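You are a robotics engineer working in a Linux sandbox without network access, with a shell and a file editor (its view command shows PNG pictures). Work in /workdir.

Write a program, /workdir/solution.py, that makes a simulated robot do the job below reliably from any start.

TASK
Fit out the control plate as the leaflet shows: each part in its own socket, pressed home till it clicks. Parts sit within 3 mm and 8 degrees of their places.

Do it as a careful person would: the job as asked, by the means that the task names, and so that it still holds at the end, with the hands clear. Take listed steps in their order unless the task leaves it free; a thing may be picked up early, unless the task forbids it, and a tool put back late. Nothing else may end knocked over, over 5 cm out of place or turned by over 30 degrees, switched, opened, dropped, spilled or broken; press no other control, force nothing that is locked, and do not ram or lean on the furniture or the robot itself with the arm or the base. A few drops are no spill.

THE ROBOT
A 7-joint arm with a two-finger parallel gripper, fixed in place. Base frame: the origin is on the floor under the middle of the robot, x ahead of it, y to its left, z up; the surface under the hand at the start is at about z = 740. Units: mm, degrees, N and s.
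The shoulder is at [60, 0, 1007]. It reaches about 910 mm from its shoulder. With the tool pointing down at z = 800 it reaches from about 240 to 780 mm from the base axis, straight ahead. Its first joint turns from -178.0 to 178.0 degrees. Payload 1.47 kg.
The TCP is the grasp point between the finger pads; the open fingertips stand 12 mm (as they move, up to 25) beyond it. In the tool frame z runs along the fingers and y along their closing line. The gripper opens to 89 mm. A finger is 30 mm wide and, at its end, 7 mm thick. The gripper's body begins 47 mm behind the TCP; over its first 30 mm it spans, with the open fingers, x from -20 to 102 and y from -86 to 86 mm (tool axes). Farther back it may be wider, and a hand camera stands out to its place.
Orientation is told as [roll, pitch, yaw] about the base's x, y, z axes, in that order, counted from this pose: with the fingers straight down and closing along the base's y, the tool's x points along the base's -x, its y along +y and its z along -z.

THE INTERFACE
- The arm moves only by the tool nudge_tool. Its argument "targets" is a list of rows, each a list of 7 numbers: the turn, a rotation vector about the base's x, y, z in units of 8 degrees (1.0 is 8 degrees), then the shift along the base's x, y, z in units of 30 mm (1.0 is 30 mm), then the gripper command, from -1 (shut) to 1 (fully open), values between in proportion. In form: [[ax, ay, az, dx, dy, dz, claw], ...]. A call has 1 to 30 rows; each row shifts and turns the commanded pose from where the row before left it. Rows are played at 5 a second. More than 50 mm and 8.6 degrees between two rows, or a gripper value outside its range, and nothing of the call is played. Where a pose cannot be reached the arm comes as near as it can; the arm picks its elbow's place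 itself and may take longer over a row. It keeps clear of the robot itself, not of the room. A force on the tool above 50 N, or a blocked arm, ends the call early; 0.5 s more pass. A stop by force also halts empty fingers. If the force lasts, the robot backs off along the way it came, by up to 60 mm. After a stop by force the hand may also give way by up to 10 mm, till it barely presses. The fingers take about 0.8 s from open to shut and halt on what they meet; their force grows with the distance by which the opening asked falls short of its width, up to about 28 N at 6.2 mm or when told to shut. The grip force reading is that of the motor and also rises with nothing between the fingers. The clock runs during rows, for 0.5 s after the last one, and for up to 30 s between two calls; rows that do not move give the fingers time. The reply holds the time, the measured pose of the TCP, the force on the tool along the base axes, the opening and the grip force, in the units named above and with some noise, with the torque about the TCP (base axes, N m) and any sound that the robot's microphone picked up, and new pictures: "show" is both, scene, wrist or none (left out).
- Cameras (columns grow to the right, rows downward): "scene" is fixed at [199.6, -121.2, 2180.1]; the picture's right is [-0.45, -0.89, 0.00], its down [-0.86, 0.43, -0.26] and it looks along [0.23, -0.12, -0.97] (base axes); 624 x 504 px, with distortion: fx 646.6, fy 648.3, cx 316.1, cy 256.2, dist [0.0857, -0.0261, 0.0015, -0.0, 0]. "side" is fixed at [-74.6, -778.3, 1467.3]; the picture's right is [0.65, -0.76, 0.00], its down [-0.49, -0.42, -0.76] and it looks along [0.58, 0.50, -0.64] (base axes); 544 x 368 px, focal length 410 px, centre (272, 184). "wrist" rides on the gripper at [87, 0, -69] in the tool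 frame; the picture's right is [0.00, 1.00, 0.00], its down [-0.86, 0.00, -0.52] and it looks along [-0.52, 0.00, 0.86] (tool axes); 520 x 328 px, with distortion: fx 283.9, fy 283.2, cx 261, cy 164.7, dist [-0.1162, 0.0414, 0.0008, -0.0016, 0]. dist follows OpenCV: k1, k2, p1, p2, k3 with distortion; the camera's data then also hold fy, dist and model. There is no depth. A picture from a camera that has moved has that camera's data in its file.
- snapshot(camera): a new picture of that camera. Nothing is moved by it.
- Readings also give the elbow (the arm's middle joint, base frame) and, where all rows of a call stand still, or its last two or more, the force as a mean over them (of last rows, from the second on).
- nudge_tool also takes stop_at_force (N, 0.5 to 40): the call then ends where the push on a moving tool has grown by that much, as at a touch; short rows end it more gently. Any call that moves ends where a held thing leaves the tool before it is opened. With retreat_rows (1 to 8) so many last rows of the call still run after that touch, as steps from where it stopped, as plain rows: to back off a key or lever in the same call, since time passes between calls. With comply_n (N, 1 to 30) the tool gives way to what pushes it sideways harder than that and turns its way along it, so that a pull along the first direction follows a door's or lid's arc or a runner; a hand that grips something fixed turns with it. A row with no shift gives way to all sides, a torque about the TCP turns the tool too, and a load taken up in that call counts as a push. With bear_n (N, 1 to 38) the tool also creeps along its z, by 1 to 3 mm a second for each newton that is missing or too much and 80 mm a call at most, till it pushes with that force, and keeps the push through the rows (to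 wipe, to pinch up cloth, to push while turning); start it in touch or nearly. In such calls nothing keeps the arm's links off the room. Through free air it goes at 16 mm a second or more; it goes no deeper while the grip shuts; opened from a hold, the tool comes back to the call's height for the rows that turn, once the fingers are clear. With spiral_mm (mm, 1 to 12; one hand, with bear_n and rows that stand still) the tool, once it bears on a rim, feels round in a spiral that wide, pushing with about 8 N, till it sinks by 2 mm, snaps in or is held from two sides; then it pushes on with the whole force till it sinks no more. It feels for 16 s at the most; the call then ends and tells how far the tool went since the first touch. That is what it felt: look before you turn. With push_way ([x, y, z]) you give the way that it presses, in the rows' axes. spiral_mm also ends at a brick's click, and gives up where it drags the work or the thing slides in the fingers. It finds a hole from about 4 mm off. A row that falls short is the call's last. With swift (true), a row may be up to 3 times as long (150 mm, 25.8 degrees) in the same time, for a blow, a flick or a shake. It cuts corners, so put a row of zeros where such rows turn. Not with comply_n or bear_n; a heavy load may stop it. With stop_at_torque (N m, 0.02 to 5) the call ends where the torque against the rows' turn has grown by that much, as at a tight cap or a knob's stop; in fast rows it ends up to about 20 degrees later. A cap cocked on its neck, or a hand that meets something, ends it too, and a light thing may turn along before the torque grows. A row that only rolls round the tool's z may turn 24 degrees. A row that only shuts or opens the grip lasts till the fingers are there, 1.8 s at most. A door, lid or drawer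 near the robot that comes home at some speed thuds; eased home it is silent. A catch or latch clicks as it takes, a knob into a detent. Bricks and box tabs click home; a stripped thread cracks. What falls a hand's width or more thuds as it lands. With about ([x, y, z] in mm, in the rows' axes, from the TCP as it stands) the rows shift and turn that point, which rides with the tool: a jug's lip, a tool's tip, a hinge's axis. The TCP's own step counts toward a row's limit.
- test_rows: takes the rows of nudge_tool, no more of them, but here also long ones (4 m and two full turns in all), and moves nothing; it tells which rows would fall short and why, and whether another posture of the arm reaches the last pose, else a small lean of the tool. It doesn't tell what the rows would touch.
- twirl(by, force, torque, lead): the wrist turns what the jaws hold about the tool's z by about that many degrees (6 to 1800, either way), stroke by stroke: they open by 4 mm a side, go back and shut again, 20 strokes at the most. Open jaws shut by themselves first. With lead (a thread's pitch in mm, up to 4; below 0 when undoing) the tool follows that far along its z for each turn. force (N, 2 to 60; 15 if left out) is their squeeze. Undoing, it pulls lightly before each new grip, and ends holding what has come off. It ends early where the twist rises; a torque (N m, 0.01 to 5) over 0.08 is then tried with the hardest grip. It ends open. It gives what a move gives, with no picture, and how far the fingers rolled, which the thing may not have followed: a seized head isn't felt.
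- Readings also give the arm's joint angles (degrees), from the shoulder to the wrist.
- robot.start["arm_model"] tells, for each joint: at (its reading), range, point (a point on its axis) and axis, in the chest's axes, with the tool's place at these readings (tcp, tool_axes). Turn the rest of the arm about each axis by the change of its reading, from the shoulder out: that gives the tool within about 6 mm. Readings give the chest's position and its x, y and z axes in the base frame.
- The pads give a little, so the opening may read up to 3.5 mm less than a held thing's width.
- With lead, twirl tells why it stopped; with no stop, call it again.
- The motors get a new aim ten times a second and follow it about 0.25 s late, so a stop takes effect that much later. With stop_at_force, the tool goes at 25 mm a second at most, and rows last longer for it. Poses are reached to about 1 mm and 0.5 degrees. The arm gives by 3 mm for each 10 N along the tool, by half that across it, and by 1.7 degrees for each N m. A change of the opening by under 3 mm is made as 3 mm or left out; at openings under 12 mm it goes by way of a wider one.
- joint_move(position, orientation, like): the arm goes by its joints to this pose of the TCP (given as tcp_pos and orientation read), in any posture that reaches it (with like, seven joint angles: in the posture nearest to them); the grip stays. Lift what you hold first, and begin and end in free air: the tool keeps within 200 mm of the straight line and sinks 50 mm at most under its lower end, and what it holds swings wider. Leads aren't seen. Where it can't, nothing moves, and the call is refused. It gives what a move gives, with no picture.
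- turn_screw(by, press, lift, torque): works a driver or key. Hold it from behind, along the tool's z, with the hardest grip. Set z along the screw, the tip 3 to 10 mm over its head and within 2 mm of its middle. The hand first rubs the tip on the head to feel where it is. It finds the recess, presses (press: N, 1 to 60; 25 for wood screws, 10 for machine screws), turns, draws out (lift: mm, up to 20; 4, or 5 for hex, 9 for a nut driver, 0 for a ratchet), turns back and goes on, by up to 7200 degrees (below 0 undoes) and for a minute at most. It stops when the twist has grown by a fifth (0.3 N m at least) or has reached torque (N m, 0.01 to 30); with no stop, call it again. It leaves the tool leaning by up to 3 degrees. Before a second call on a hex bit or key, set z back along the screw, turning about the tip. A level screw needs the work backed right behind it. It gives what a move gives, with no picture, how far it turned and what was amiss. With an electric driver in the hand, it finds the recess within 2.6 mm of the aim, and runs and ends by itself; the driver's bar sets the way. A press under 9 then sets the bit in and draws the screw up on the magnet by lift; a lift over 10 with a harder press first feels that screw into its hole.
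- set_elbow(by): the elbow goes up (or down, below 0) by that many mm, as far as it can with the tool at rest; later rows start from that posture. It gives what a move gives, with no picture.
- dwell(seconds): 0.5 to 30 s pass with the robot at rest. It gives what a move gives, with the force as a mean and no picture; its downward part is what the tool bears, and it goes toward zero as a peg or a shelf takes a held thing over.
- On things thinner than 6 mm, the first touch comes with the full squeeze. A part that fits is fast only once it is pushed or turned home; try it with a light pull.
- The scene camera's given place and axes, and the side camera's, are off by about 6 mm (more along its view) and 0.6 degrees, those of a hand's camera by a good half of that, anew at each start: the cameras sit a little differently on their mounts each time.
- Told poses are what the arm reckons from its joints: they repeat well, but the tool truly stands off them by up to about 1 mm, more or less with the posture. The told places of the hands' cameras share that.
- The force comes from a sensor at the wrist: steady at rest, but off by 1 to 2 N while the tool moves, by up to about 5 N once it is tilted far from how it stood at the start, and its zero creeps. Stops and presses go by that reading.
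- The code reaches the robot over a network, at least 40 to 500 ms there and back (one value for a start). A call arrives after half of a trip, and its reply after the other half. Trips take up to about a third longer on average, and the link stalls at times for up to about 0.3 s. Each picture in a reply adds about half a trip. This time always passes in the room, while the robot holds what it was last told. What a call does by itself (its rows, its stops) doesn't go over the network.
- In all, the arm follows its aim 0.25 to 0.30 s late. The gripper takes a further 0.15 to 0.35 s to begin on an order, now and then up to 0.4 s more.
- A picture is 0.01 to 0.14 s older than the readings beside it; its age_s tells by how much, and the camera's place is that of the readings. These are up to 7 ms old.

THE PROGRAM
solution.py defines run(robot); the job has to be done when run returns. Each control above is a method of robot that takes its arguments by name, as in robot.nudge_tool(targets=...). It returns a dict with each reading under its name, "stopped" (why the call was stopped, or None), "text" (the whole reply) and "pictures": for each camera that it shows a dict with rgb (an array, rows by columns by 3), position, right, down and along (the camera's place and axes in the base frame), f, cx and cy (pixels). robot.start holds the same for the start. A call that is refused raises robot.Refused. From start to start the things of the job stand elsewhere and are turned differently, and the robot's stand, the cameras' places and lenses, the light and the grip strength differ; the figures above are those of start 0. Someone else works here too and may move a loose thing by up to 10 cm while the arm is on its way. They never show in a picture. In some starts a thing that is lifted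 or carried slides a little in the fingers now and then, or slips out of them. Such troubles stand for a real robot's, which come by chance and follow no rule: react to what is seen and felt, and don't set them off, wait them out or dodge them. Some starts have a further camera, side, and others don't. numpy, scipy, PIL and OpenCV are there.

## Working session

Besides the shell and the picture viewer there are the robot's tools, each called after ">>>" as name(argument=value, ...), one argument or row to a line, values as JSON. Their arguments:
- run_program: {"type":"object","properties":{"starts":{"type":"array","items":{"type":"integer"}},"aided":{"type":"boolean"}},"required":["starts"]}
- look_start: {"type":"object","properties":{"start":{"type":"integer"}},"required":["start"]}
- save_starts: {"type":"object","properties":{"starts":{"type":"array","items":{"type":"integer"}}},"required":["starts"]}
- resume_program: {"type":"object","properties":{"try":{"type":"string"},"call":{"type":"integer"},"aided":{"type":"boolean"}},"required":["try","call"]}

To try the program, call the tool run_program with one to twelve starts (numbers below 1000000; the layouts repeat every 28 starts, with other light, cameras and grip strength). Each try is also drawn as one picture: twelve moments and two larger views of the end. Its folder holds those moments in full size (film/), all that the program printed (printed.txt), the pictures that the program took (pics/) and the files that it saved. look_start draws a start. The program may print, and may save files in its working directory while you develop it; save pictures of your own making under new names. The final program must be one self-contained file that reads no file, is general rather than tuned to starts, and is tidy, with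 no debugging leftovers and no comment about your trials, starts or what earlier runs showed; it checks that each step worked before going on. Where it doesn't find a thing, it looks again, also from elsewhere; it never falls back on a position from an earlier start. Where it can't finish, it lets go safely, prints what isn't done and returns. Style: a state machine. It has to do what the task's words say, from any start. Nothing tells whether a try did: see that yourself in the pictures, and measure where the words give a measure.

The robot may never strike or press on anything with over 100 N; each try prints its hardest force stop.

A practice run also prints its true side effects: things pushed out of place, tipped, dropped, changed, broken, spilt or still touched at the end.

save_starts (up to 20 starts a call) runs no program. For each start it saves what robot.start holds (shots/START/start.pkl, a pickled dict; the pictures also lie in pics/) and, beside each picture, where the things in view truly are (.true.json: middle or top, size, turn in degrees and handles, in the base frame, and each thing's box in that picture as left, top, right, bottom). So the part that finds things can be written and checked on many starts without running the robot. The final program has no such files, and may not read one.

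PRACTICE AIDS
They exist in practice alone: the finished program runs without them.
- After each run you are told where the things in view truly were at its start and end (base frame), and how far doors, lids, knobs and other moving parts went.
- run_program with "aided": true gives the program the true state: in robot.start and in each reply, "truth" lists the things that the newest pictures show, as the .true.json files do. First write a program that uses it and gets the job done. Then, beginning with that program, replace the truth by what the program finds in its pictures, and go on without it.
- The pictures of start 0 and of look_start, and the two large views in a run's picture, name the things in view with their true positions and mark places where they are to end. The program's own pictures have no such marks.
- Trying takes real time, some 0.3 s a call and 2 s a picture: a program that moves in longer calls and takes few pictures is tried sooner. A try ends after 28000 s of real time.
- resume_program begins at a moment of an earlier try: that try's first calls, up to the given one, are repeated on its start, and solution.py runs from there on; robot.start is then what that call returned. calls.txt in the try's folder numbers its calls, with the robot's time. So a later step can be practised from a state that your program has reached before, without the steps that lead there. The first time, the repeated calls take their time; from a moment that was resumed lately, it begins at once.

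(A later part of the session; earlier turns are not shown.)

```bash
cd /workdir && cat build.py && cat src/a_geom.py src/b_arm.py src/c_hand.py
```

```text
import sys,glob
mods=sorted(glob.glob('/workdir/src/[a-z]_*.py'))
if len(sys.argv)>1: mods=[m for m in mods if not m.endswith('z_main.py')]
txt='\n\n'.join(open(m).read().strip('\n')+'\n' for m in mods)
open('/workdir/lib.py','w').write(txt)
if len(sys.argv)>1 and sys.argv[1]!='lib': txt+='\n\n'+open(sys.argv[1]).read()
if len(sys.argv)==1 or sys.argv[1]!='lib': open('/workdir/solution.py','w').write(txt)
import itertools
from dataclasses import dataclass

import cv2
import numpy as np
from scipy.spatial import ConvexHull
from scipy.spatial.transform import Rotation


# ------------------------------------------------------------------ poses

X, Y, Z = np.eye(3)
TOOL_DOWN = np.diag([-1.0, 1.0, -1.0])


def unit(v):
    v = np.asarray(v, float)
    return v / np.maximum(np.linalg.norm(v, axis=-1, keepdims=True), 1e-12)


def wrap(angle, period=360.0):
    return (angle + period / 2) % period - period / 2


def turn(axis, degrees):
    """The rotation matrix about a unit axis."""
    return cv2.Rodrigues(np.asarray(axis, float) * np.radians(degrees))[0]


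def turn_vector(rotation):
    """A rotation matrix as a rotation vector in degrees."""
    return np.degrees(Rotation.from_matrix(rotation).as_rotvec())


def pose(position=(0, 0, 0), rotation=None):
    t = np.eye(4)
    t[:3, 3] = position
    if rotation is not None:
        t[:3, :3] = rotation
    return t


def flat_pose(x, y, z, yaw):
    return pose((x, y, z), turn(Z, yaw))


def inverse(t):
    return pose(-t[:3, :3].T @ t[:3, 3], t[:3, :3].T)


def apply(t, points):
    return np.asarray(points, float) @ t[:3, :3].T + t[:3, 3]


def shifted(t, by):
    return pose(t[:3, 3] + by, t[:3, :3])


def heading(v):
    return np.degrees(np.arctan2(v[1], v[0]))


def direction(degrees):
    return np.array([np.cos(np.radians(degrees)), np.sin(np.radians(degrees)), 0.0])


def angle_between(a, b):
    return np.degrees(np.arccos(np.clip(unit(a) @ unit(b), -1, 1)))


def twist(v):
    """The pose for a small motion: a shift in mm, then a rotation vector in radians."""
    return pose(v[:3], cv2.Rodrigues(np.asarray(v[3:6], float))[0])


def gap(a, b):
    """How far two poses are apart, in mm and in degrees."""
    return np.linalg.norm(a[:3, 3] - b[:3, 3]), np.linalg.norm(turn_vector(a[:3, :3] @ b[:3, :3].T))


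def hand_pose(position, facing, lean=0.0):
    """The tool pointing down with its camera side towards the heading `facing`;
    a positive lean lifts the camera side."""
    x = direction(facing)
    rotation = np.column_stack([x, np.cross(-Z, x), -Z])
    return pose(position, rotation @ turn(Y, lean))
# ------------------------------------------------------------------ the arm

class Kinematics:
    """Forward and inverse kinematics from the arm model that the robot tells."""

    def __init__(self, start):
        model = start["arm_model"]
        self.limits = np.array(model["range"], float)
        points = np.array(model["point"], float) + start["chest position"]
        axes = unit(model["axis"])
        tool = pose(np.array(model["tcp"]) + start["chest position"], np.array(model["tool_axes"]).T)
        tool[:3, :3] = Rotation.from_matrix(tool[:3, :3]).as_matrix()
        for j, at in enumerate(model["at"]):
            back = pose(points[j]) @ pose(rotation=turn(axes[j], -at)) @ pose(-points[j])
            points[j + 1:] = apply(back, points[j + 1:])
            axes[j + 1:] = axes[j + 1:] @ back[:3, :3].T
            tool = back @ tool
        self.points, self.axes, self.tool = points, axes, tool
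        self.shoulder = points[0]

    def forward(self, joints):
        """The tool's pose, and a point on each joint's axis with that axis."""
        rotation, shift = np.eye(3), np.zeros(3)
        points, axes = np.empty((7, 3)), np.empty((7, 3))
        for j in range(7):
            points[j] = rotation @ self.points[j] + shift
            axes[j] = rotation @ self.axes[j]
            rotation = rotation @ turn(self.axes[j], joints[j])
            shift = points[j] - rotation @ self.points[j]
        return pose(shift, rotation) @ self.tool, points, axes

    def solve(self, target, margin=4.0):
        """Joint angles for a pose with the elbow up, or None where it is out of reach."""
        ax, ay, az = target[:3, :3].T
        wrist = target[:3, 3] - self.shoulder - az * (self.tool[2, 3] - self.points[5, 2])
        offset = self.points[5, 0] - self.points[6, 0]
        upper, fore = self.points[3] - self.points[1], self.points[5] - self.points[3]
        a, b = np.hypot(upper[0], upper[2]), np.hypot(fore[0], fore[2])

        def posture(q7):
            c, s = np.cos(q7)[:, None], np.sin(q7)[:, None]
            sixth = -(c * ay + s * ax)
            centre = wrist - offset * (c * ax - s * ay)
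            span = np.linalg.norm(centre, axis=1)
            rise = np.arctan2(np.hypot(centre[:, 0], centre[:, 1]), centre[:, 2])
            lift = np.arccos(np.clip((a * a + span ** 2 - b * b) / (2 * a * span), -1, 1))
            drop = np.arccos(np.clip((b * b + span ** 2 - a * a) / (2 * b * span), -1, 1))
            q1 = np.arctan2(centre[:, 1], centre[:, 0])
            q2 = rise - lift - np.arctan2(upper[0], upper[2])
            pitch = rise + drop - np.arctan2(fore[0], fore[2])
            along = np.column_stack([np.sin(pitch) * np.cos(q1), np.sin(pitch) * np.sin(q1), np.cos(pitch)])
            return (along * sixth).sum(1), span, q1, q2, pitch, sixth, along

        grid = np.radians(np.arange(-180.0, 181.0, 3.0))
        miss = posture(grid)[0]
        k = np.flatnonzero(miss[:-1] * miss[1:] <= 0)
        q7 = grid[k] + (grid[k + 1] - grid[k]) * miss[k] / (miss[k] - miss[k + 1] + 1e-12)
        _, span, q1, q2, pitch, sixth, along = posture(q7)
        side = np.column_stack([-np.sin(q1), np.cos(q1), 0 * q1])
        q5 = np.arctan2((np.cross(side, sixth) * along).sum(1), (side * sixth).sum(1))
        q6 = np.arctan2((np.cross(along, az) * sixth).sum(1), along @ az)
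        joints = np.degrees(np.column_stack([q1, q2, 0 * q1, pitch - q2, q5, q6, q7]))
        good = ((joints > self.limits[:, 0] + margin) & (joints < self.limits[:, 1] - margin)).all(1)
        good &= (span < a + b - margin) & (np.abs(joints[:, 4]) < 100)
        if not good.any():
            return None
        return joints[good][np.argmin(np.abs(joints[good, 4]))]
# ------------------------------------------------------------------ the hand's shape and clearance

FULL_OPENING = 88.8
FINGER_HALF_WIDTH = 15.0
CAMERA_PLACE = np.array([87.0, 0.0, -69.0])
CAMERA_TILT = 31.15


def tip_reach(opening):
    """How far the fingertips stand beyond the TCP; they swing on links of 55 mm."""
    return np.sqrt(55.0 ** 2 - (opening / 2 - 8.93) ** 2) - 30.04


def shell(low, high, step):
    """Points on the surface of a box."""
    axes = [np.linspace(a, b, max(2, int(np.ceil((b - a) / step)) + 1)) for a, b in zip(low, high)]
    grid = np.stack(np.meshgrid(*axes), -1).reshape(-1, 3)
    return grid[(np.isclose(grid, low) | np.isclose(grid, high)).any(1)]


def hand_body():
    housing = shell((-1, -50, -150), (1, 50, -47), 14)
    housing = np.vstack([housing, housing * (0.5, 1, 1)])
    housing[:, 0] *= np.interp(housing[:, 2], (-150, -47), (37, 21))
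    camera = shell((-14, -14, -25), (14, 14, 1), 10) @ turn(Y, -CAMERA_TILT).T + CAMERA_PLACE
    bracket = np.linspace((33, 0, -118), (78, 0, -88), 5)
    ring = np.array([40 * direction(a) - z * Z for a in range(0, 360, 30) for z in (165, 195, 225, 255, 285)])
    socket = shell((-10, 38, -175), (10, 53, -155), 20)
    return np.vstack([housing, camera, bracket, ring, socket, shell((-58, -18, -120), (-33, 18, -81), 12)])


HAND_BODY = hand_body()


def finger_points(opening):
    tip, y = tip_reach(opening), opening / 2
    knuckle = np.array([0, y + 14, tip - 45])
    elbow = np.array([0, 58 + 0.33 * opening, -40 - 0.33 * opening])
    one = np.vstack([shell((-15, y, tip - 45), (15, y + 7, tip), 5),
                     shell((-7, y + 7, tip - 45), (7, y + 14, tip - 11), 7),
                     *[np.linspace(knuckle, elbow, 5) + (x, 4, 3) for x in (-14, 14)]])
    return np.vstack([one, one * (1, -1, 1)])


def box_distance(points, boxes):
    """Each point's distance to the nearest of the boxes, given as (pose, half sizes)."""
    if not boxes:
        return np.full(len(points), 1e3)
    poses = np.array([b[0] for b in boxes])
    halves = np.array([b[1] for b in boxes])
    over = np.abs((points[None] - poses[:, None, :3, 3]) @ poses[:, :3, :3]) - halves[:, None]
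    outside = np.sqrt((np.maximum(over, 0) ** 2).sum(2))
    return (outside + np.minimum(over.max(2), 0)).min(0)
```

```bash
cd /workdir && cat src/d_view.py src/e_model.py
```

```text
# ------------------------------------------------------------------ pictures

COLOUR_AXES = np.array([[0.30, 0.50, 0.20], [1.0, -1.0, 0.0], [0.5, 0.5, -1.0]], np.float32)


class View:
    """A picture with its camera. The hand's camera is placed from the tool's pose,
    and `mount` corrects that place."""

    def __init__(self, picture, tool=None, mount=np.eye(4)):
        self.rgb = np.asarray(picture["rgb"])
        self.height, self.width = self.rgb.shape[:2]
        self.f = np.array([picture["f"], picture.get("fy") or picture["f"]], float)
        self.centre = np.array([picture["cx"], picture["cy"]], float)
        self.dist = np.zeros(5) if picture.get("dist") is None else np.asarray(picture["dist"], float)
        axes = np.column_stack([picture["right"], picture["down"], picture["along"]])
        self.told = pose(picture["position"], Rotation.from_matrix(axes).as_matrix())
        self.tool = tool
        if tool is not None:
            self.told[:3, 3] = apply(tool, CAMERA_PLACE)
        self.pose = self.told @ mount
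        self.colour = cv2.GaussianBlur(self.rgb.astype(np.float32), (0, 0), 0.5) @ COLOUR_AXES.T
        self.screens = []

    def bend(self, n):
        k1, k2, p1, p2, k3 = self.dist
        x, y = n[..., 0], n[..., 1]
        r = np.minimum(x * x + y * y, 1.6)
        return np.stack([x * k + 2 * p1 * x * y + p2 * (r + 2 * x * x),
                         y * k + p1 * (r + 2 * y * y) + 2 * p2 * x * y], -1)

    def pixels(self, local):
        """Where points given in the camera's frame show."""
        return self.bend(local[..., :2] / np.maximum(local[..., 2:], 1.0)) * self.f + self.centre

    def project(self, points):
        return self.pixels(apply(inverse(self.pose), points))

    def rays(self, pixels):
        wanted = (np.asarray(pixels, float) - self.centre) / self.f
        n = wanted.copy()
        for _ in range(7):
            n += wanted - self.bend(n)
        return unit(np.concatenate([n, np.ones_like(n[..., :1])], -1)) @ self.pose[:3, :3].T

    def on_plane(self, pixels, z):
        rays = self.rays(pixels)
        return self.pose[:3, 3] + rays * (z - self.pose[2, 3]) / np.minimum(rays[..., 2:], -1e-3)

    def inside(self, pixels, border=0):
        return ((pixels >= border) & (pixels <= np.array([self.width, self.height]) - 1 - border)).all(-1)

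    def sample(self, pixels, image=None):
        image = self.colour if image is None else image
        p = np.asarray(pixels, np.float32)
        rows = p.reshape(len(p), -1, 2)
        out = cv2.remap(image, rows, None, cv2.INTER_LINEAR, borderMode=cv2.BORDER_REPLICATE)
        return out.reshape(p.shape[:-1] + image.shape[2:])
# ------------------------------------------------------------------ solid models and their fit to pictures

PAINT = {
    "bench": (120, 150, 160), "black": (58, 56, 56), "hole": (10, 10, 10), "finger": (25, 25, 25),
    "steel": (178, 175, 165), "grey": (150, 146, 146), "white": (222, 222, 215), "brass": (205, 170, 75),
    "metal": (185, 190, 195), "clear": (155, 172, 178), "board": (30, 110, 55), "blue": (65, 110, 195),
    "orange": (240, 140, 55), "yellow": (230, 205, 70), "green": (70, 180, 90), "brown": (145, 85, 55),
    "red": (200, 35, 35),
}
PAINTS = list(PAINT)
PAINT_COLOURS = np.array(list(PAINT.values()), float) @ COLOUR_AXES.T


def block(x, y, z, bevel=0.0):
    """The corners of a box over three ranges, with bevelled edges."""
    low, high = np.array([x, y, z], float).T
    corners = np.array(list(itertools.product((-1, 1), repeat=3)))
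    if not bevel:
        return (low + high) / 2 + corners * (high - low) / 2
    return np.vstack([(low + high) / 2 + corners * ((high - low) / 2 - bevel * (1 - axis)) for axis in np.eye(3)])


def span(middle, size):
    return middle - size / 2, middle + size / 2


def lathe(x, y, profile, sides=24):
    """The corners of a round solid with an upright axis, from (radius, height) pairs."""
    a = np.arange(sides) * 2 * np.pi / sides
    return np.vstack([np.column_stack([x + r * np.cos(a), y + r * np.sin(a), z + 0 * a]) for r, z in profile])


def prism(outline, z):
    return np.array([(x, y, h) for h in z for x, y in outline], float)


class Model:
    """A thing as a union of convex pieces, each given as (corners, paint)."""

    def __init__(self, pieces):
        self.pieces = pieces
        self.corners = np.vstack([p[0] for p in pieces])
        planes, paints, edges, self.first_face, base = [], [], [], [], 0
        for corners, paint in pieces:
            hull = ConvexHull(corners)
            same = np.abs(hull.equations[:, None] - hull.equations[None]).max(2) < 1e-5
            kept, face = np.unique(same.argmax(1), return_inverse=True)
            face = face + len(planes)
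            self.first_face.append(len(planes))
            planes.extend(hull.equations[kept])
            paints.extend([PAINTS.index(paint)] * len(kept))
            for i, (triangle, neighbours) in enumerate(zip(hull.simplices, hull.neighbors)):
                for k, j in enumerate(neighbours):
                    if face[i] < face[j]:
                        edges.append((*(np.delete(triangle, k) + base), face[i], face[j]))
            base += len(corners)
        self.planes, self.paints, self.edges = np.array(planes), np.array(paints), np.array(edges)
        self.first_face.append(len(planes))
        self.low, self.high = self.corners.min(0), self.corners.max(0)
        self.middle = (self.low + self.high) / 2
        self.balls = np.array([(*p[0].mean(0), np.linalg.norm(p[0] - p[0].mean(0), axis=1).max()) for p in pieces])
        self.hull = self.corners[ConvexHull(self.corners).vertices]

    def box(self, at):
        return at @ pose(self.middle), (self.high - self.low) / 2

    def boxes(self, at):
        return [(at @ pose((c.min(0) + c.max(0)) / 2), np.ptp(c, axis=0) / 2)
                for c, _ in self.pieces if np.ptp(c, axis=0).min() > 1]

    def cast(self, at, origin, rays):
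        """How far each ray goes till it meets the model at this pose, and which face it meets."""
        origin, rays = apply(inverse(at), origin), rays @ at[:3, :3]
        depth, face = np.full(len(rays), np.inf), np.full(len(rays), -1)
        to_balls = self.balls[:, :3] - origin
        near = (to_balls ** 2).sum(1)[:, None] - (to_balls @ rays.T) ** 2 < self.balls[:, 3:] ** 2
        heights = self.planes[:, :3] @ origin + self.planes[:, 3]
        for k in np.flatnonzero(near.any(1)):
            a, b = self.first_face[k:k + 2]
            chosen = np.flatnonzero(near[k])
            slope = self.planes[a:b, :3] @ rays[chosen].T + 1e-12
            reach = -heights[a:b, None] / slope
            entries = np.where(slope < 0, reach, -np.inf)
            entry = entries.max(0)
            hit = (entry < np.where(slope > 0, reach, np.inf).min(0)) & (entry > 0) & (entry < depth[chosen])
            depth[chosen[hit]] = entry[hit]
            face[chosen[hit]] = a + entries[:, hit].argmax(0)
        return depth, face


def trace(view, things, pixels):
    """What the pixels show of the (model, pose) pairs: depth, which thing, paint and normal."""
    rays = view.rays(pixels)
    depth, which = np.full(len(rays), np.inf), np.full(len(rays), -1)
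    paint, normal = np.zeros(len(rays), int), np.tile(Z, (len(rays), 1))
    for k, (model, at) in enumerate(things):
        d, face = model.cast(at, view.pose[:3, 3], rays)
        hit = d < depth
        depth[hit], which[hit], paint[hit] = d[hit], k, model.paints[face[hit]]
        normal[hit] = model.planes[face[hit], :3] @ at[:3, :3].T
    return depth, which, paint, normal


def shade(paint, normal):
    return PAINT_COLOURS[paint] * (0.66 + 0.34 * normal[:, 2:])


class Outline:
    """Points on a model's visible edges in a view, and the picture's edges across each of them."""

    def __init__(self, model, at, view, reach, spacing=2.5, around=()):
        eye = apply(inverse(at), view.pose[:3, 3])
        facing = model.planes[:, :3] @ eye + model.planes[:, 3] > 0
        e = model.edges
        sharp = (model.planes[e[:, 2], :3] * model.planes[e[:, 3], :3]).sum(1) < 0.85
        e = e[(facing[e[:, 2]] != facing[e[:, 3]]) | (facing[e[:, 2]] & sharp)]
        a, b = model.corners[e[:, 0]], model.corners[e[:, 1]]
        lengths = np.linalg.norm(view.project(apply(at, a)) - view.project(apply(at, b)), axis=1).clip(0, 900)
        total = np.cumsum(lengths)
        marks = np.arange(spacing / 2, total[-1], spacing)
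        k = np.searchsorted(total, marks)
        self.ends, self.share = e[k, :2], (1 - (total[k] - marks) / lengths[k])[:, None]
        self.local = a[k] + (b[k] - a[k]) * self.share
        self.points = apply(at, self.local)
        self.pixels = view.project(self.points)
        self.along = unit(view.project(self.points + 0.2 * unit(b - a)[k] @ at[:3, :3].T) - self.pixels)
        self.keep(view.inside(self.pixels, 4) & (apply(inverse(view.pose), self.points)[:, 2] > 20))
        if len(self.points):
            self.judge(model, at, view, around)
        self.view = view
        if len(self.points):
            self.search(view, reach)

    def keep(self, chosen):
        for name, value in list(vars(self).items()):
            setattr(self, name, value[chosen])

    def judge(self, model, at, view, around):
        """Keeps the points that are in sight and part two unlike surfaces."""
        self.across = self.along @ np.array([[0, 1.0], [-1, 0]])
        probes = self.pixels + np.array([0, -1.3, 1.3])[:, None, None] * self.across
        things = [(model, at), *view.screens, *around]
        depth, which, paint, normal = trace(view, things, probes.reshape(-1, 2))
        colour = shade(paint, normal).reshape(3, -1, 3)
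        depth, which, paint, normal = (v.reshape(3, len(self.points), *v.shape[1:]) for v in (depth, which, paint, normal))
        distance = np.linalg.norm(self.points - view.pose[:3, 3], axis=1)
        crease = paint[1] == paint[2]
        unlike = ~crease | ((normal[1] * normal[2]).sum(1) < 0.85)
        hidden = (depth[0] < distance - 0.6) | ((which > 0) & (depth < distance - 3)).any(0)
        self.step = colour[2] - colour[1]
        contrast = np.linalg.norm(self.step, axis=1)
        self.trust = np.where(crease, 0.3, np.clip(contrast / 50, 0.5, 1))
        self.sureness = np.where(crease, 0.3, np.clip(contrast / 70, 0, 0.95))
        self.keep(unlike & ~hidden & (which[1:] == 0).any(0))

    def search(self, view, reach):
        """Finds the steps of colour along each point's normal: their places and strengths."""
        s = np.arange(-reach - 1, reach + 1.01, 0.5)
        line = self.pixels[:, None] + s[:, None] * self.across[:, None]
        profile = sum(view.sample(line + t * self.along[:, None]) for t in (-1, 0, 1)) / 3
        slope = profile[:, 2:] - profile[:, :-2]
        size = np.linalg.norm(slope, axis=2) + 1e-6
        agree = (slope @ unit(self.step)[:, :, None])[..., 0] / size
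        left, mid, right = size[:, :-2], size[:, 1:-1], size[:, 2:]
        peak = (mid > left) & (mid >= right)
        self.places = s[2:-2] + 0.25 * (left - right) / np.minimum(left - 2 * mid + right, -1e-6) * peak
        strength = mid ** 2 / (mid ** 2 + 7.0 ** 2) * np.sqrt(mid / mid.max(1, keepdims=True))
        self.strengths = peak * strength * (1 - self.sureness[:, None] * np.clip(0.7 - agree[:, 1:-1], 0, 1))
        self.gradient = np.column_stack(
            [((view.project(self.points + 0.1 * axis) - self.pixels) * self.across).sum(1) for axis in np.eye(3)]) / 0.1

    def pull(self, moved, width):
        """For each point, moved by so many pixels: how far it is drawn on, and how firmly."""
        off = self.places - moved[:, None]
        weights = self.strengths * np.exp(-0.5 * (off / width) ** 2)
        total = weights.sum(1)
        return (weights * off).sum(1) / (total + 1e-9), self.trust * total / (total + 0.15)

    def support(self, width=0.9):
        """For each point, how well the picture bears it out."""
        return (self.strengths * np.exp(-0.5 * (self.places / width) ** 2)).max(1)

    def lever(self, frame):
        """How each point's offset changes with a small motion along and about this frame's axes."""
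        g = self.gradient @ frame[:3, :3]
        return np.hstack([g, np.cross(apply(inverse(frame), self.points), g)])


@dataclass
class Fit:
    pose: np.ndarray
    support: float
    points: int


def small_motion(t):
    return np.concatenate([t[:3, 3], np.radians(turn_vector(t[:3, :3]))])


def stiffness(spread):
    return 1 / np.concatenate([spread[:3], np.radians(spread[3:])]) ** 2


def rate(model, at, views, spacing=2.5, around=()):
    outlines = [o for o in (Outline(model, at, v, 2, spacing, around) for v in views) if len(o.points)]
    trust = sum(o.trust.sum() for o in outlines)
    return Fit(at, sum(o.trust @ o.support() for o in outlines) / (trust + 3), sum(len(o.points) for o in outlines))


def fit(model, guess, views, spread, widths=(4, 2, 1), axes=np.eye(3), spacing=2.5, around=()):
    """Moves a model till its edges lie on those in the views. `spread` tells how far the guess
    may be off along and about `axes` (mm, degrees), `widths` how far each round searches (pixels)."""
    frame, moved, prior = pose(apply(guess, model.middle), axes), np.zeros(6), stiffness(spread)
    at = guess
    for width in widths:
        outlines = [Outline(model, at, v, np.ceil(2.2 * width + 1), spacing, around) for v in views]
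        outlines = [o for o in outlines if len(o.points)]
        levers = [o.lever(shifted(frame, axes @ moved[:3])) for o in outlines]
        step = np.zeros(6)
        for w in np.geomspace(width, 0.6 * width, 7):
            matrix, vector = np.diag(prior), -prior * (moved + step)
            for outline, lever in zip(outlines, levers):
                off, firmness = outline.pull(lever @ step, w)
                matrix += (lever.T * firmness) @ lever
                vector += lever.T @ (firmness * off)
            step += np.linalg.solve(matrix, vector)
        moved += step
        at = frame @ twist(moved) @ inverse(frame) @ guess
    return rate(model, at, views, spacing, around)


def fit_mount(model, at, views, mount, widths=(6, 4, 2.5, 1.5, 1, 1)):
    """Fits the place of the hand's camera together with the pose of a model that lies level."""
    count = 12 + 3 * len(views)
    prior = np.concatenate([stiffness((4, 4, 4, 0.6, 0.6, 0.6)), stiffness((30, 30, 8, 0.1, 0.1, 10)),
                            np.full(count - 12, 1 / 0.06 ** 2)])
    state = np.concatenate([small_motion(mount), np.zeros(count - 6)])
    start = at
    for width in widths:
        outlines, levers = [], []
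        for k, view in enumerate(views):
            outline = Outline(model, at, view, np.ceil(2.2 * width + 1), 4.0)
            if len(outline.points):
                lever = np.zeros((len(outline.points), count))
                lever[:, :6], lever[:, 6:12] = -outline.lever(view.pose), outline.lever(at)
                lever[:, 12 + 3 * k:15 + 3 * k] = -outline.gradient
                outlines.append(outline)
                levers.append(lever)
        step = np.zeros(count)
        for w in np.geomspace(width, 0.6 * width, 7):
            matrix, vector = np.diag(prior), -prior * (state + step)
            for outline, lever in zip(outlines, levers):
                off, firmness = outline.pull(lever @ step, w)
                matrix += (lever.T * firmness) @ lever
                vector += lever.T @ (firmness * off)
            step += np.linalg.solve(matrix, vector)
        state += step
        mount, at = twist(state[:6]), start @ twist(state[6:12])
        for view, sway in zip(views, state[12:].reshape(-1, 3)):
            view.pose = shifted(view.told @ mount, sway)
    return mount, rate(model, at, views, 4.0)


def fingers_model(opening):
    tip, y = tip_reach(opening), opening / 2
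    pad = block((-15.3, 15.3), (y, y + 7.3), (tip - 46, tip + 0.3))
    back = block((-8, 8), (y + 7, y + 15), (tip - 46, tip - 10))
    link = np.vstack([block((-16, 16), (y - 1, y + 18), (tip - 52, tip - 40)),
                      block((-16, 16), (12, 60 + 0.33 * opening), (-70, -50))])
    return Model([(piece * (1, side, 1), "finger") for side in (1, -1) for piece in (pad, back, link)])
```

```bash
cd /workdir && cat src/f_things.py x_common.py; grep -v truth runs/009_start1/printed.txt | sed -n 22,70p | cut -c1-400
```

```text
# ------------------------------------------------------------------ the plate and its parts
# Sizes in mm. Each part's frame is parallel to the plate's when the part is fitted,
# and has its origin under the part's middle, at its lowest point.

SHEET = 9.4
RELAY_PINS = ((-6, -9), (6, -9), (-6, 9), (6, 9), (0, 2))
BOX_PINS = ((-13, 18), (13, 18), (-20, -18), (20, -18))
RELAY_BASES = {"orange": 38, "blue": 79, "yellow": 120}
HEADERS = {"green": (-108, 51), "brown": (-58, 30), "white": (-20, 23)}
LAMPS = {"red": -28, "green": -66}
FUSE_ROWS = (-35.5, -60.5)


def plate_model():
    def stand(x, y, width, depth, top, paint, bottom=SHEET):
        return block(span(x, width), span(y, depth), (bottom, top)), paint

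    def hole(x, y, radius, z):
        return lathe(x, y, ((radius, z), (radius, z + 0.05)), 12), "hole"

    pieces = [stand(0, 0, 279.6, 169.6, SHEET, "steel", 6), stand(0, 0, 268, 13.6, 21, "grey"),
              stand(-118, 48, 35.4, 47.5, 43.8, "black"), stand(-118, 48, 24.2, 20, 43.9, "white", 43.8),
              stand(-58, 46, 62, 56, 21.5, "grey"), stand(-1, 46, 12, 55.8, 20.5, "blue"),
              stand(-1, 30, 2.5, 13, 20.55, "hole", 20.5), stand(-1, 54.5, 2.5, 28, 20.55, "hole", 20.5),
              stand(39, -48, 70, 58, 13.8, "black"), stand(125, -47, 23.6, 23.6, 18.5, "grey"),
              stand(125, -47, 5.6, 5.6, 29, "grey", 18.5)]
    pieces += [hole(-58 + x, 46 + y, 2.6, 21.5) for x, y in BOX_PINS]
    for paint, x in RELAY_BASES.items():
        pieces += [stand(x, 46, 26, 43.6, 23.5, "black"), stand(x, 27, 22, 4, 23.6, paint, 23.5)]
        pieces += [hole(x + dx, 46 + dy, 1.95, 23.5) for dx, dy in RELAY_PINS]
    pieces += [stand(x, -50, length + 4, 18, 20.5, "black") for x, length in HEADERS.values()]
    for x, y in itertools.product((19, 59), FUSE_ROWS):
        pieces += [stand(x, y + side, 7.4, 2, 28.5, "brass", 17) for side in (-8.2, 8.2)]
    for paint, y in LAMPS.items():
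        pieces += [(lathe(94, y, ((14, SHEET), (14, SHEET + 0.5))), paint),
                   (lathe(94, y, ((12, SHEET), (12, 17.4))), "black"),
                   (lathe(94, y, ((7.4, 17.4), (7.4, 24.6))), "white")]
    return Model(pieces)


def box_model():
    pins = [(lathe(x, y, ((0.8, 0), (2.1, 2), (2.1, 8.5)), 8), "brass") for x, y in BOX_PINS]
    return Model([(block(span(0, 56), span(0, 52), (8.5, 54.5), 3), "black"),
                  (block(span(0, 42), span(9, 20), (54.5, 54.6)), "white"),
                  (lathe(0, -13, ((6, 54.5), (6, 56)), 16), "red"), *pins])


def card_model():
    return Model([(block(span(0, 12), span(0, 28), (37, 49.6), 1), "white"),
                  (block(span(0, 1.6), span(0, 52), (10.5, 48.5)), "board"),
                  (block(span(0, 12), span(0, 52), (7, 10.5), 0.5), "black"),
                  (block((0.8, 6), (4, 20), (14, 28.2), 0.6), "blue"),
                  (block((0.8, 4), (-20, -4), (14.6, 21.5)), "black"),
                  (block(span(0, 1.6), (-22, -10), (0, 7)), "brass"),
                  (block(span(0, 1.6), (-5, 22), (0, 7)), "brass")])


def relay_model(paint):
    pins = [(lathe(x, y, ((0.5, 0), (1.35, 1.7), (1.35, 7)), 8), "brass") for x, y in RELAY_PINS]
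    return Model([(block(span(0, 22), span(0, 28), (7, 40), 1.5), paint),
                  (block(span(0, 17), span(0, 17), (40, 40.1)), "white"), *pins])


def plug_model(paint, length):
    def keyed(a, b, heights):
        return prism([(side * x, y) for side in (1, -1) for x, y in ((a, -b), (a, b - 3), (a - 3, b))], heights)

    nose = np.vstack([keyed(length / 2 - 1.5, 5, (2, 8)), keyed(length / 2 - 2.5, 4, (0,))])
    return Model([(block(span(0, length), span(0, 16), (8, 28), 1), paint), (nose, paint)])


def fuse_model():
    def lying(profile):
        return lathe(0, 0, profile)[:, [2, 0, 1]] + (0, 0, 7)

    caps = [(lying(((7, side * 15.4), (7, side * 24.6), (6, side * 25.5))), "metal") for side in (1, -1)]
    return Model([(lying(((6.85, -15.4), (6.85, 15.4))), "white"), *caps])


def cover_model():
    return Model([(block(span(0, 66), span(0, 53.8), (0, 26.3)), "clear")])


def lens_model(paint):
    return Model([(lathe(0, 0, ((11, 0), (11, 14.6), (8.5, 17.7), (3, 18.6))), paint)])


def knob_model():
    return Model([(lathe(0, 0, ((11.7, 0), (11.7, 17.1))), "black"),
                  (block(span(0, 2.1), (1.1, 10.4), (17.1, 17.3)), "white")])
import pickle
class Dev:
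    def __init__(s,robot):
        s.robot=robot; s.K=Kinematics(robot.start); s.take(robot.start); s.claw=1.0; s.n=0; s.log=[]
    def take(s,r):
        s.r=r; s.T=pose(r['tcp_pos'],Rotation.from_euler('xyz',r['orientation'],degrees=True).as_matrix()@TOOL_DOWN); s.q=np.array(r['joint angles']); return r
    def jm(s,T,q=None):
        q=s.K.solve(T) if q is None else q
        if q is None: print('no ik',T[:3,3]); return None
        try: r=s.take(s.robot.joint_move(position=T[:3,3].tolist(),orientation=Rotation.from_matrix(T[:3,:3]@TOOL_DOWN).as_euler('xyz',degrees=True).tolist(),like=list(map(float,q))))
        except s.robot.Refused as e: print('refused',e); return None
        return r
    def go(s,T,claw=None,mm=40,deg=8,tail=1,**kw):
        if claw is not None: s.claw=claw
        rv=turn_vector(T[:3,:3]@s.T[:3,:3].T); d=T[:3,3]-s.T[:3,3]
        n=int(max(1,np.ceil(np.linalg.norm(d)/mm),np.ceil(np.linalg.norm(rv)/deg)))
        rows=[[*(rv/n/8),*(d/n/30),s.claw]]*n+[[0]*6+[s.claw]]*tail
        rows=[[float(v) for v in r] for r in rows]
        for k in range(0,len(rows),30):
            r=s.take(s.robot.nudge_tool(targets=rows[k:k+30],**kw))
            if r['stopped']: break
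        return r
    def snap(s,tag,cam='wrist'):
        r=s.robot.snapshot(camera=cam); p=dict(r['pictures'][cam]); p.update(tool=s.T,q=s.q,tag=tag,opening=s.r['opening'],truth=r.get('truth'))
        pickle.dump(p,open(f'v{s.n:03d}_{tag}.pkl','wb')); s.n+=1
def look_pose(P,dist,facing,lean,v=-8):
    T=hand_pose((0,0,0),facing,lean); a=np.radians(31.3+v)
    ray=np.array([-np.sin(a),0,np.cos(a)])
    T[:3,3]=np.array(P)-T[:3,:3]@(np.array([87,0,-69])+ray*dist); return T
def truth_boxes(truth):
    B=[]
    for t in truth:
        s=np.array(t['size'])
        if t['tilt']==90: s=np.array([s.max(),s.max(),t['foot_top_z'][1]-740])
        B.append((flat_pose(*t['centre'],t['yaw']),s/2))
    B.append((pose((900,0,870)),np.array([125,700,130.])))
    return B
def clear(T,B,opening=88.8):
    P=apply(T,np.vstack([HAND_BODY,finger_points(opening)]))
    return min(box_distance(P,B).min(),P[:,2].min()-740)
def visit(d,T,B,tag):
    up=shifted(T,(0,0,max(0,900-T[2,3])))
    if d.K.solve(T) is None or d.K.solve(up) is None or min(clear(shifted(T,(0,0,z)),B) for z in (0,20,40,80))<6: return False
    d.go(shifted(d.T,(0,0,max(0,900-d.T[2,3]))))
    if d.jm(up) is None: return False
    d.go(T,tail=3); d.snap(tag); return True
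ask [0. 0. 0.] [0.  0.  0.3] got [0. 0. 0.] [0. 0. 0.] 2 1.0
ask [0. 0. 0.] [ 0.   0.  -0.3] got [0. 0. 0.] [0. 0. 0.] 2 1.0
ask [0. 0. 0.] [ 0.   0.  -0.3] got [0. 0. 0.] [ 0.   0.  -0.5] 2 1.1
ask [0. 0. 0.] [0. 0. 2.] got [0. 0. 0.] [0.  0.  1.8] 2 1.0
ask [0. 0. 0.] [ 0.  0. -2.] got [-0.1 -0.1  0. ] [-0.  -0.  -1.5] 2 1.0
ask [0. 0. 0.] [0.3 0.  0. ] got [ 0.  -0.1  0. ] [ 0.42 -0.33  0.  ] 2 1.0
ask [0. 0. 0.] [0.3 0.  0. ] got [0.  0.1 0. ] [0. 0. 0.] 2 1.0
ask [0. 0. 0.] [-0.3  0.   0. ] got [ 0.  -0.1  0. ] [0. 0. 0.] 2 1.0
ask [  0   0 -60] [0 0 0] got [ -0.1   0.5 -59.9] [-0.05  0.09  0.  ] 2 1.0
ask [0 0 0] [0 0 0] got [-0.3  0.   0.1] [ 0.05 -0.09 -0.  ] 1 0.9
ask [ 0  0 60] [0 0 0] got [ 0.5 -0.3 59.5] [-0.09 -0.05 -0.  ] 2 1.0
ask [0 0 0] [0 0 0] got [0.1 0.2 0.6] [0.09 0.05 0.  ] 1 0.8
ask [   0 -360    0] [ 0  0 96] got [   0.8 -360.    -0.3] [ 0.2  -0.16 96.  ] 12 3.0
[ -14.5   14.3  -22.5  111.7    6.5   55.8 -166.3]
ask [0 0 0] [0 0 0] got [-0.3  0.1  0.2] [-0.08 -0.06 -0.3 ] 1 0.8
ask [  0 360   0] [  0   0 -96] got [ -0.3 359.7  -0.4] [ -0.27  -0.17 -96.  ] 12 3.0
[  9.8  -3.7  -1.7 132.9   0.   50.6 -21.8]
ask [0 0 0] [0 0 0] got [0.  0.4 0.4] [ 0.14 -0.04  0.2 ] 1 0.8
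ask [0 0 0] [   0    0 -160] got [ 0.  -0.8 -0.1] [   0.51    0.06 -160.3 ] 20 4.6
[  4.   -3.8   4.2 132.9   0.   50.6 138.3] [  8.14  -3.75   0.   132.94  -0.29  50.6  138.52]
ask [0 0 0] [0 0 0] got [-0.1  0.7  0. ] [ 0.  -0.   0.2] 1 1.0
ask [0 0 0] [0 0 0] got [0. 0. 0.] [0. 0. 0.] 1 0.8
['scene', 'wrist']
```

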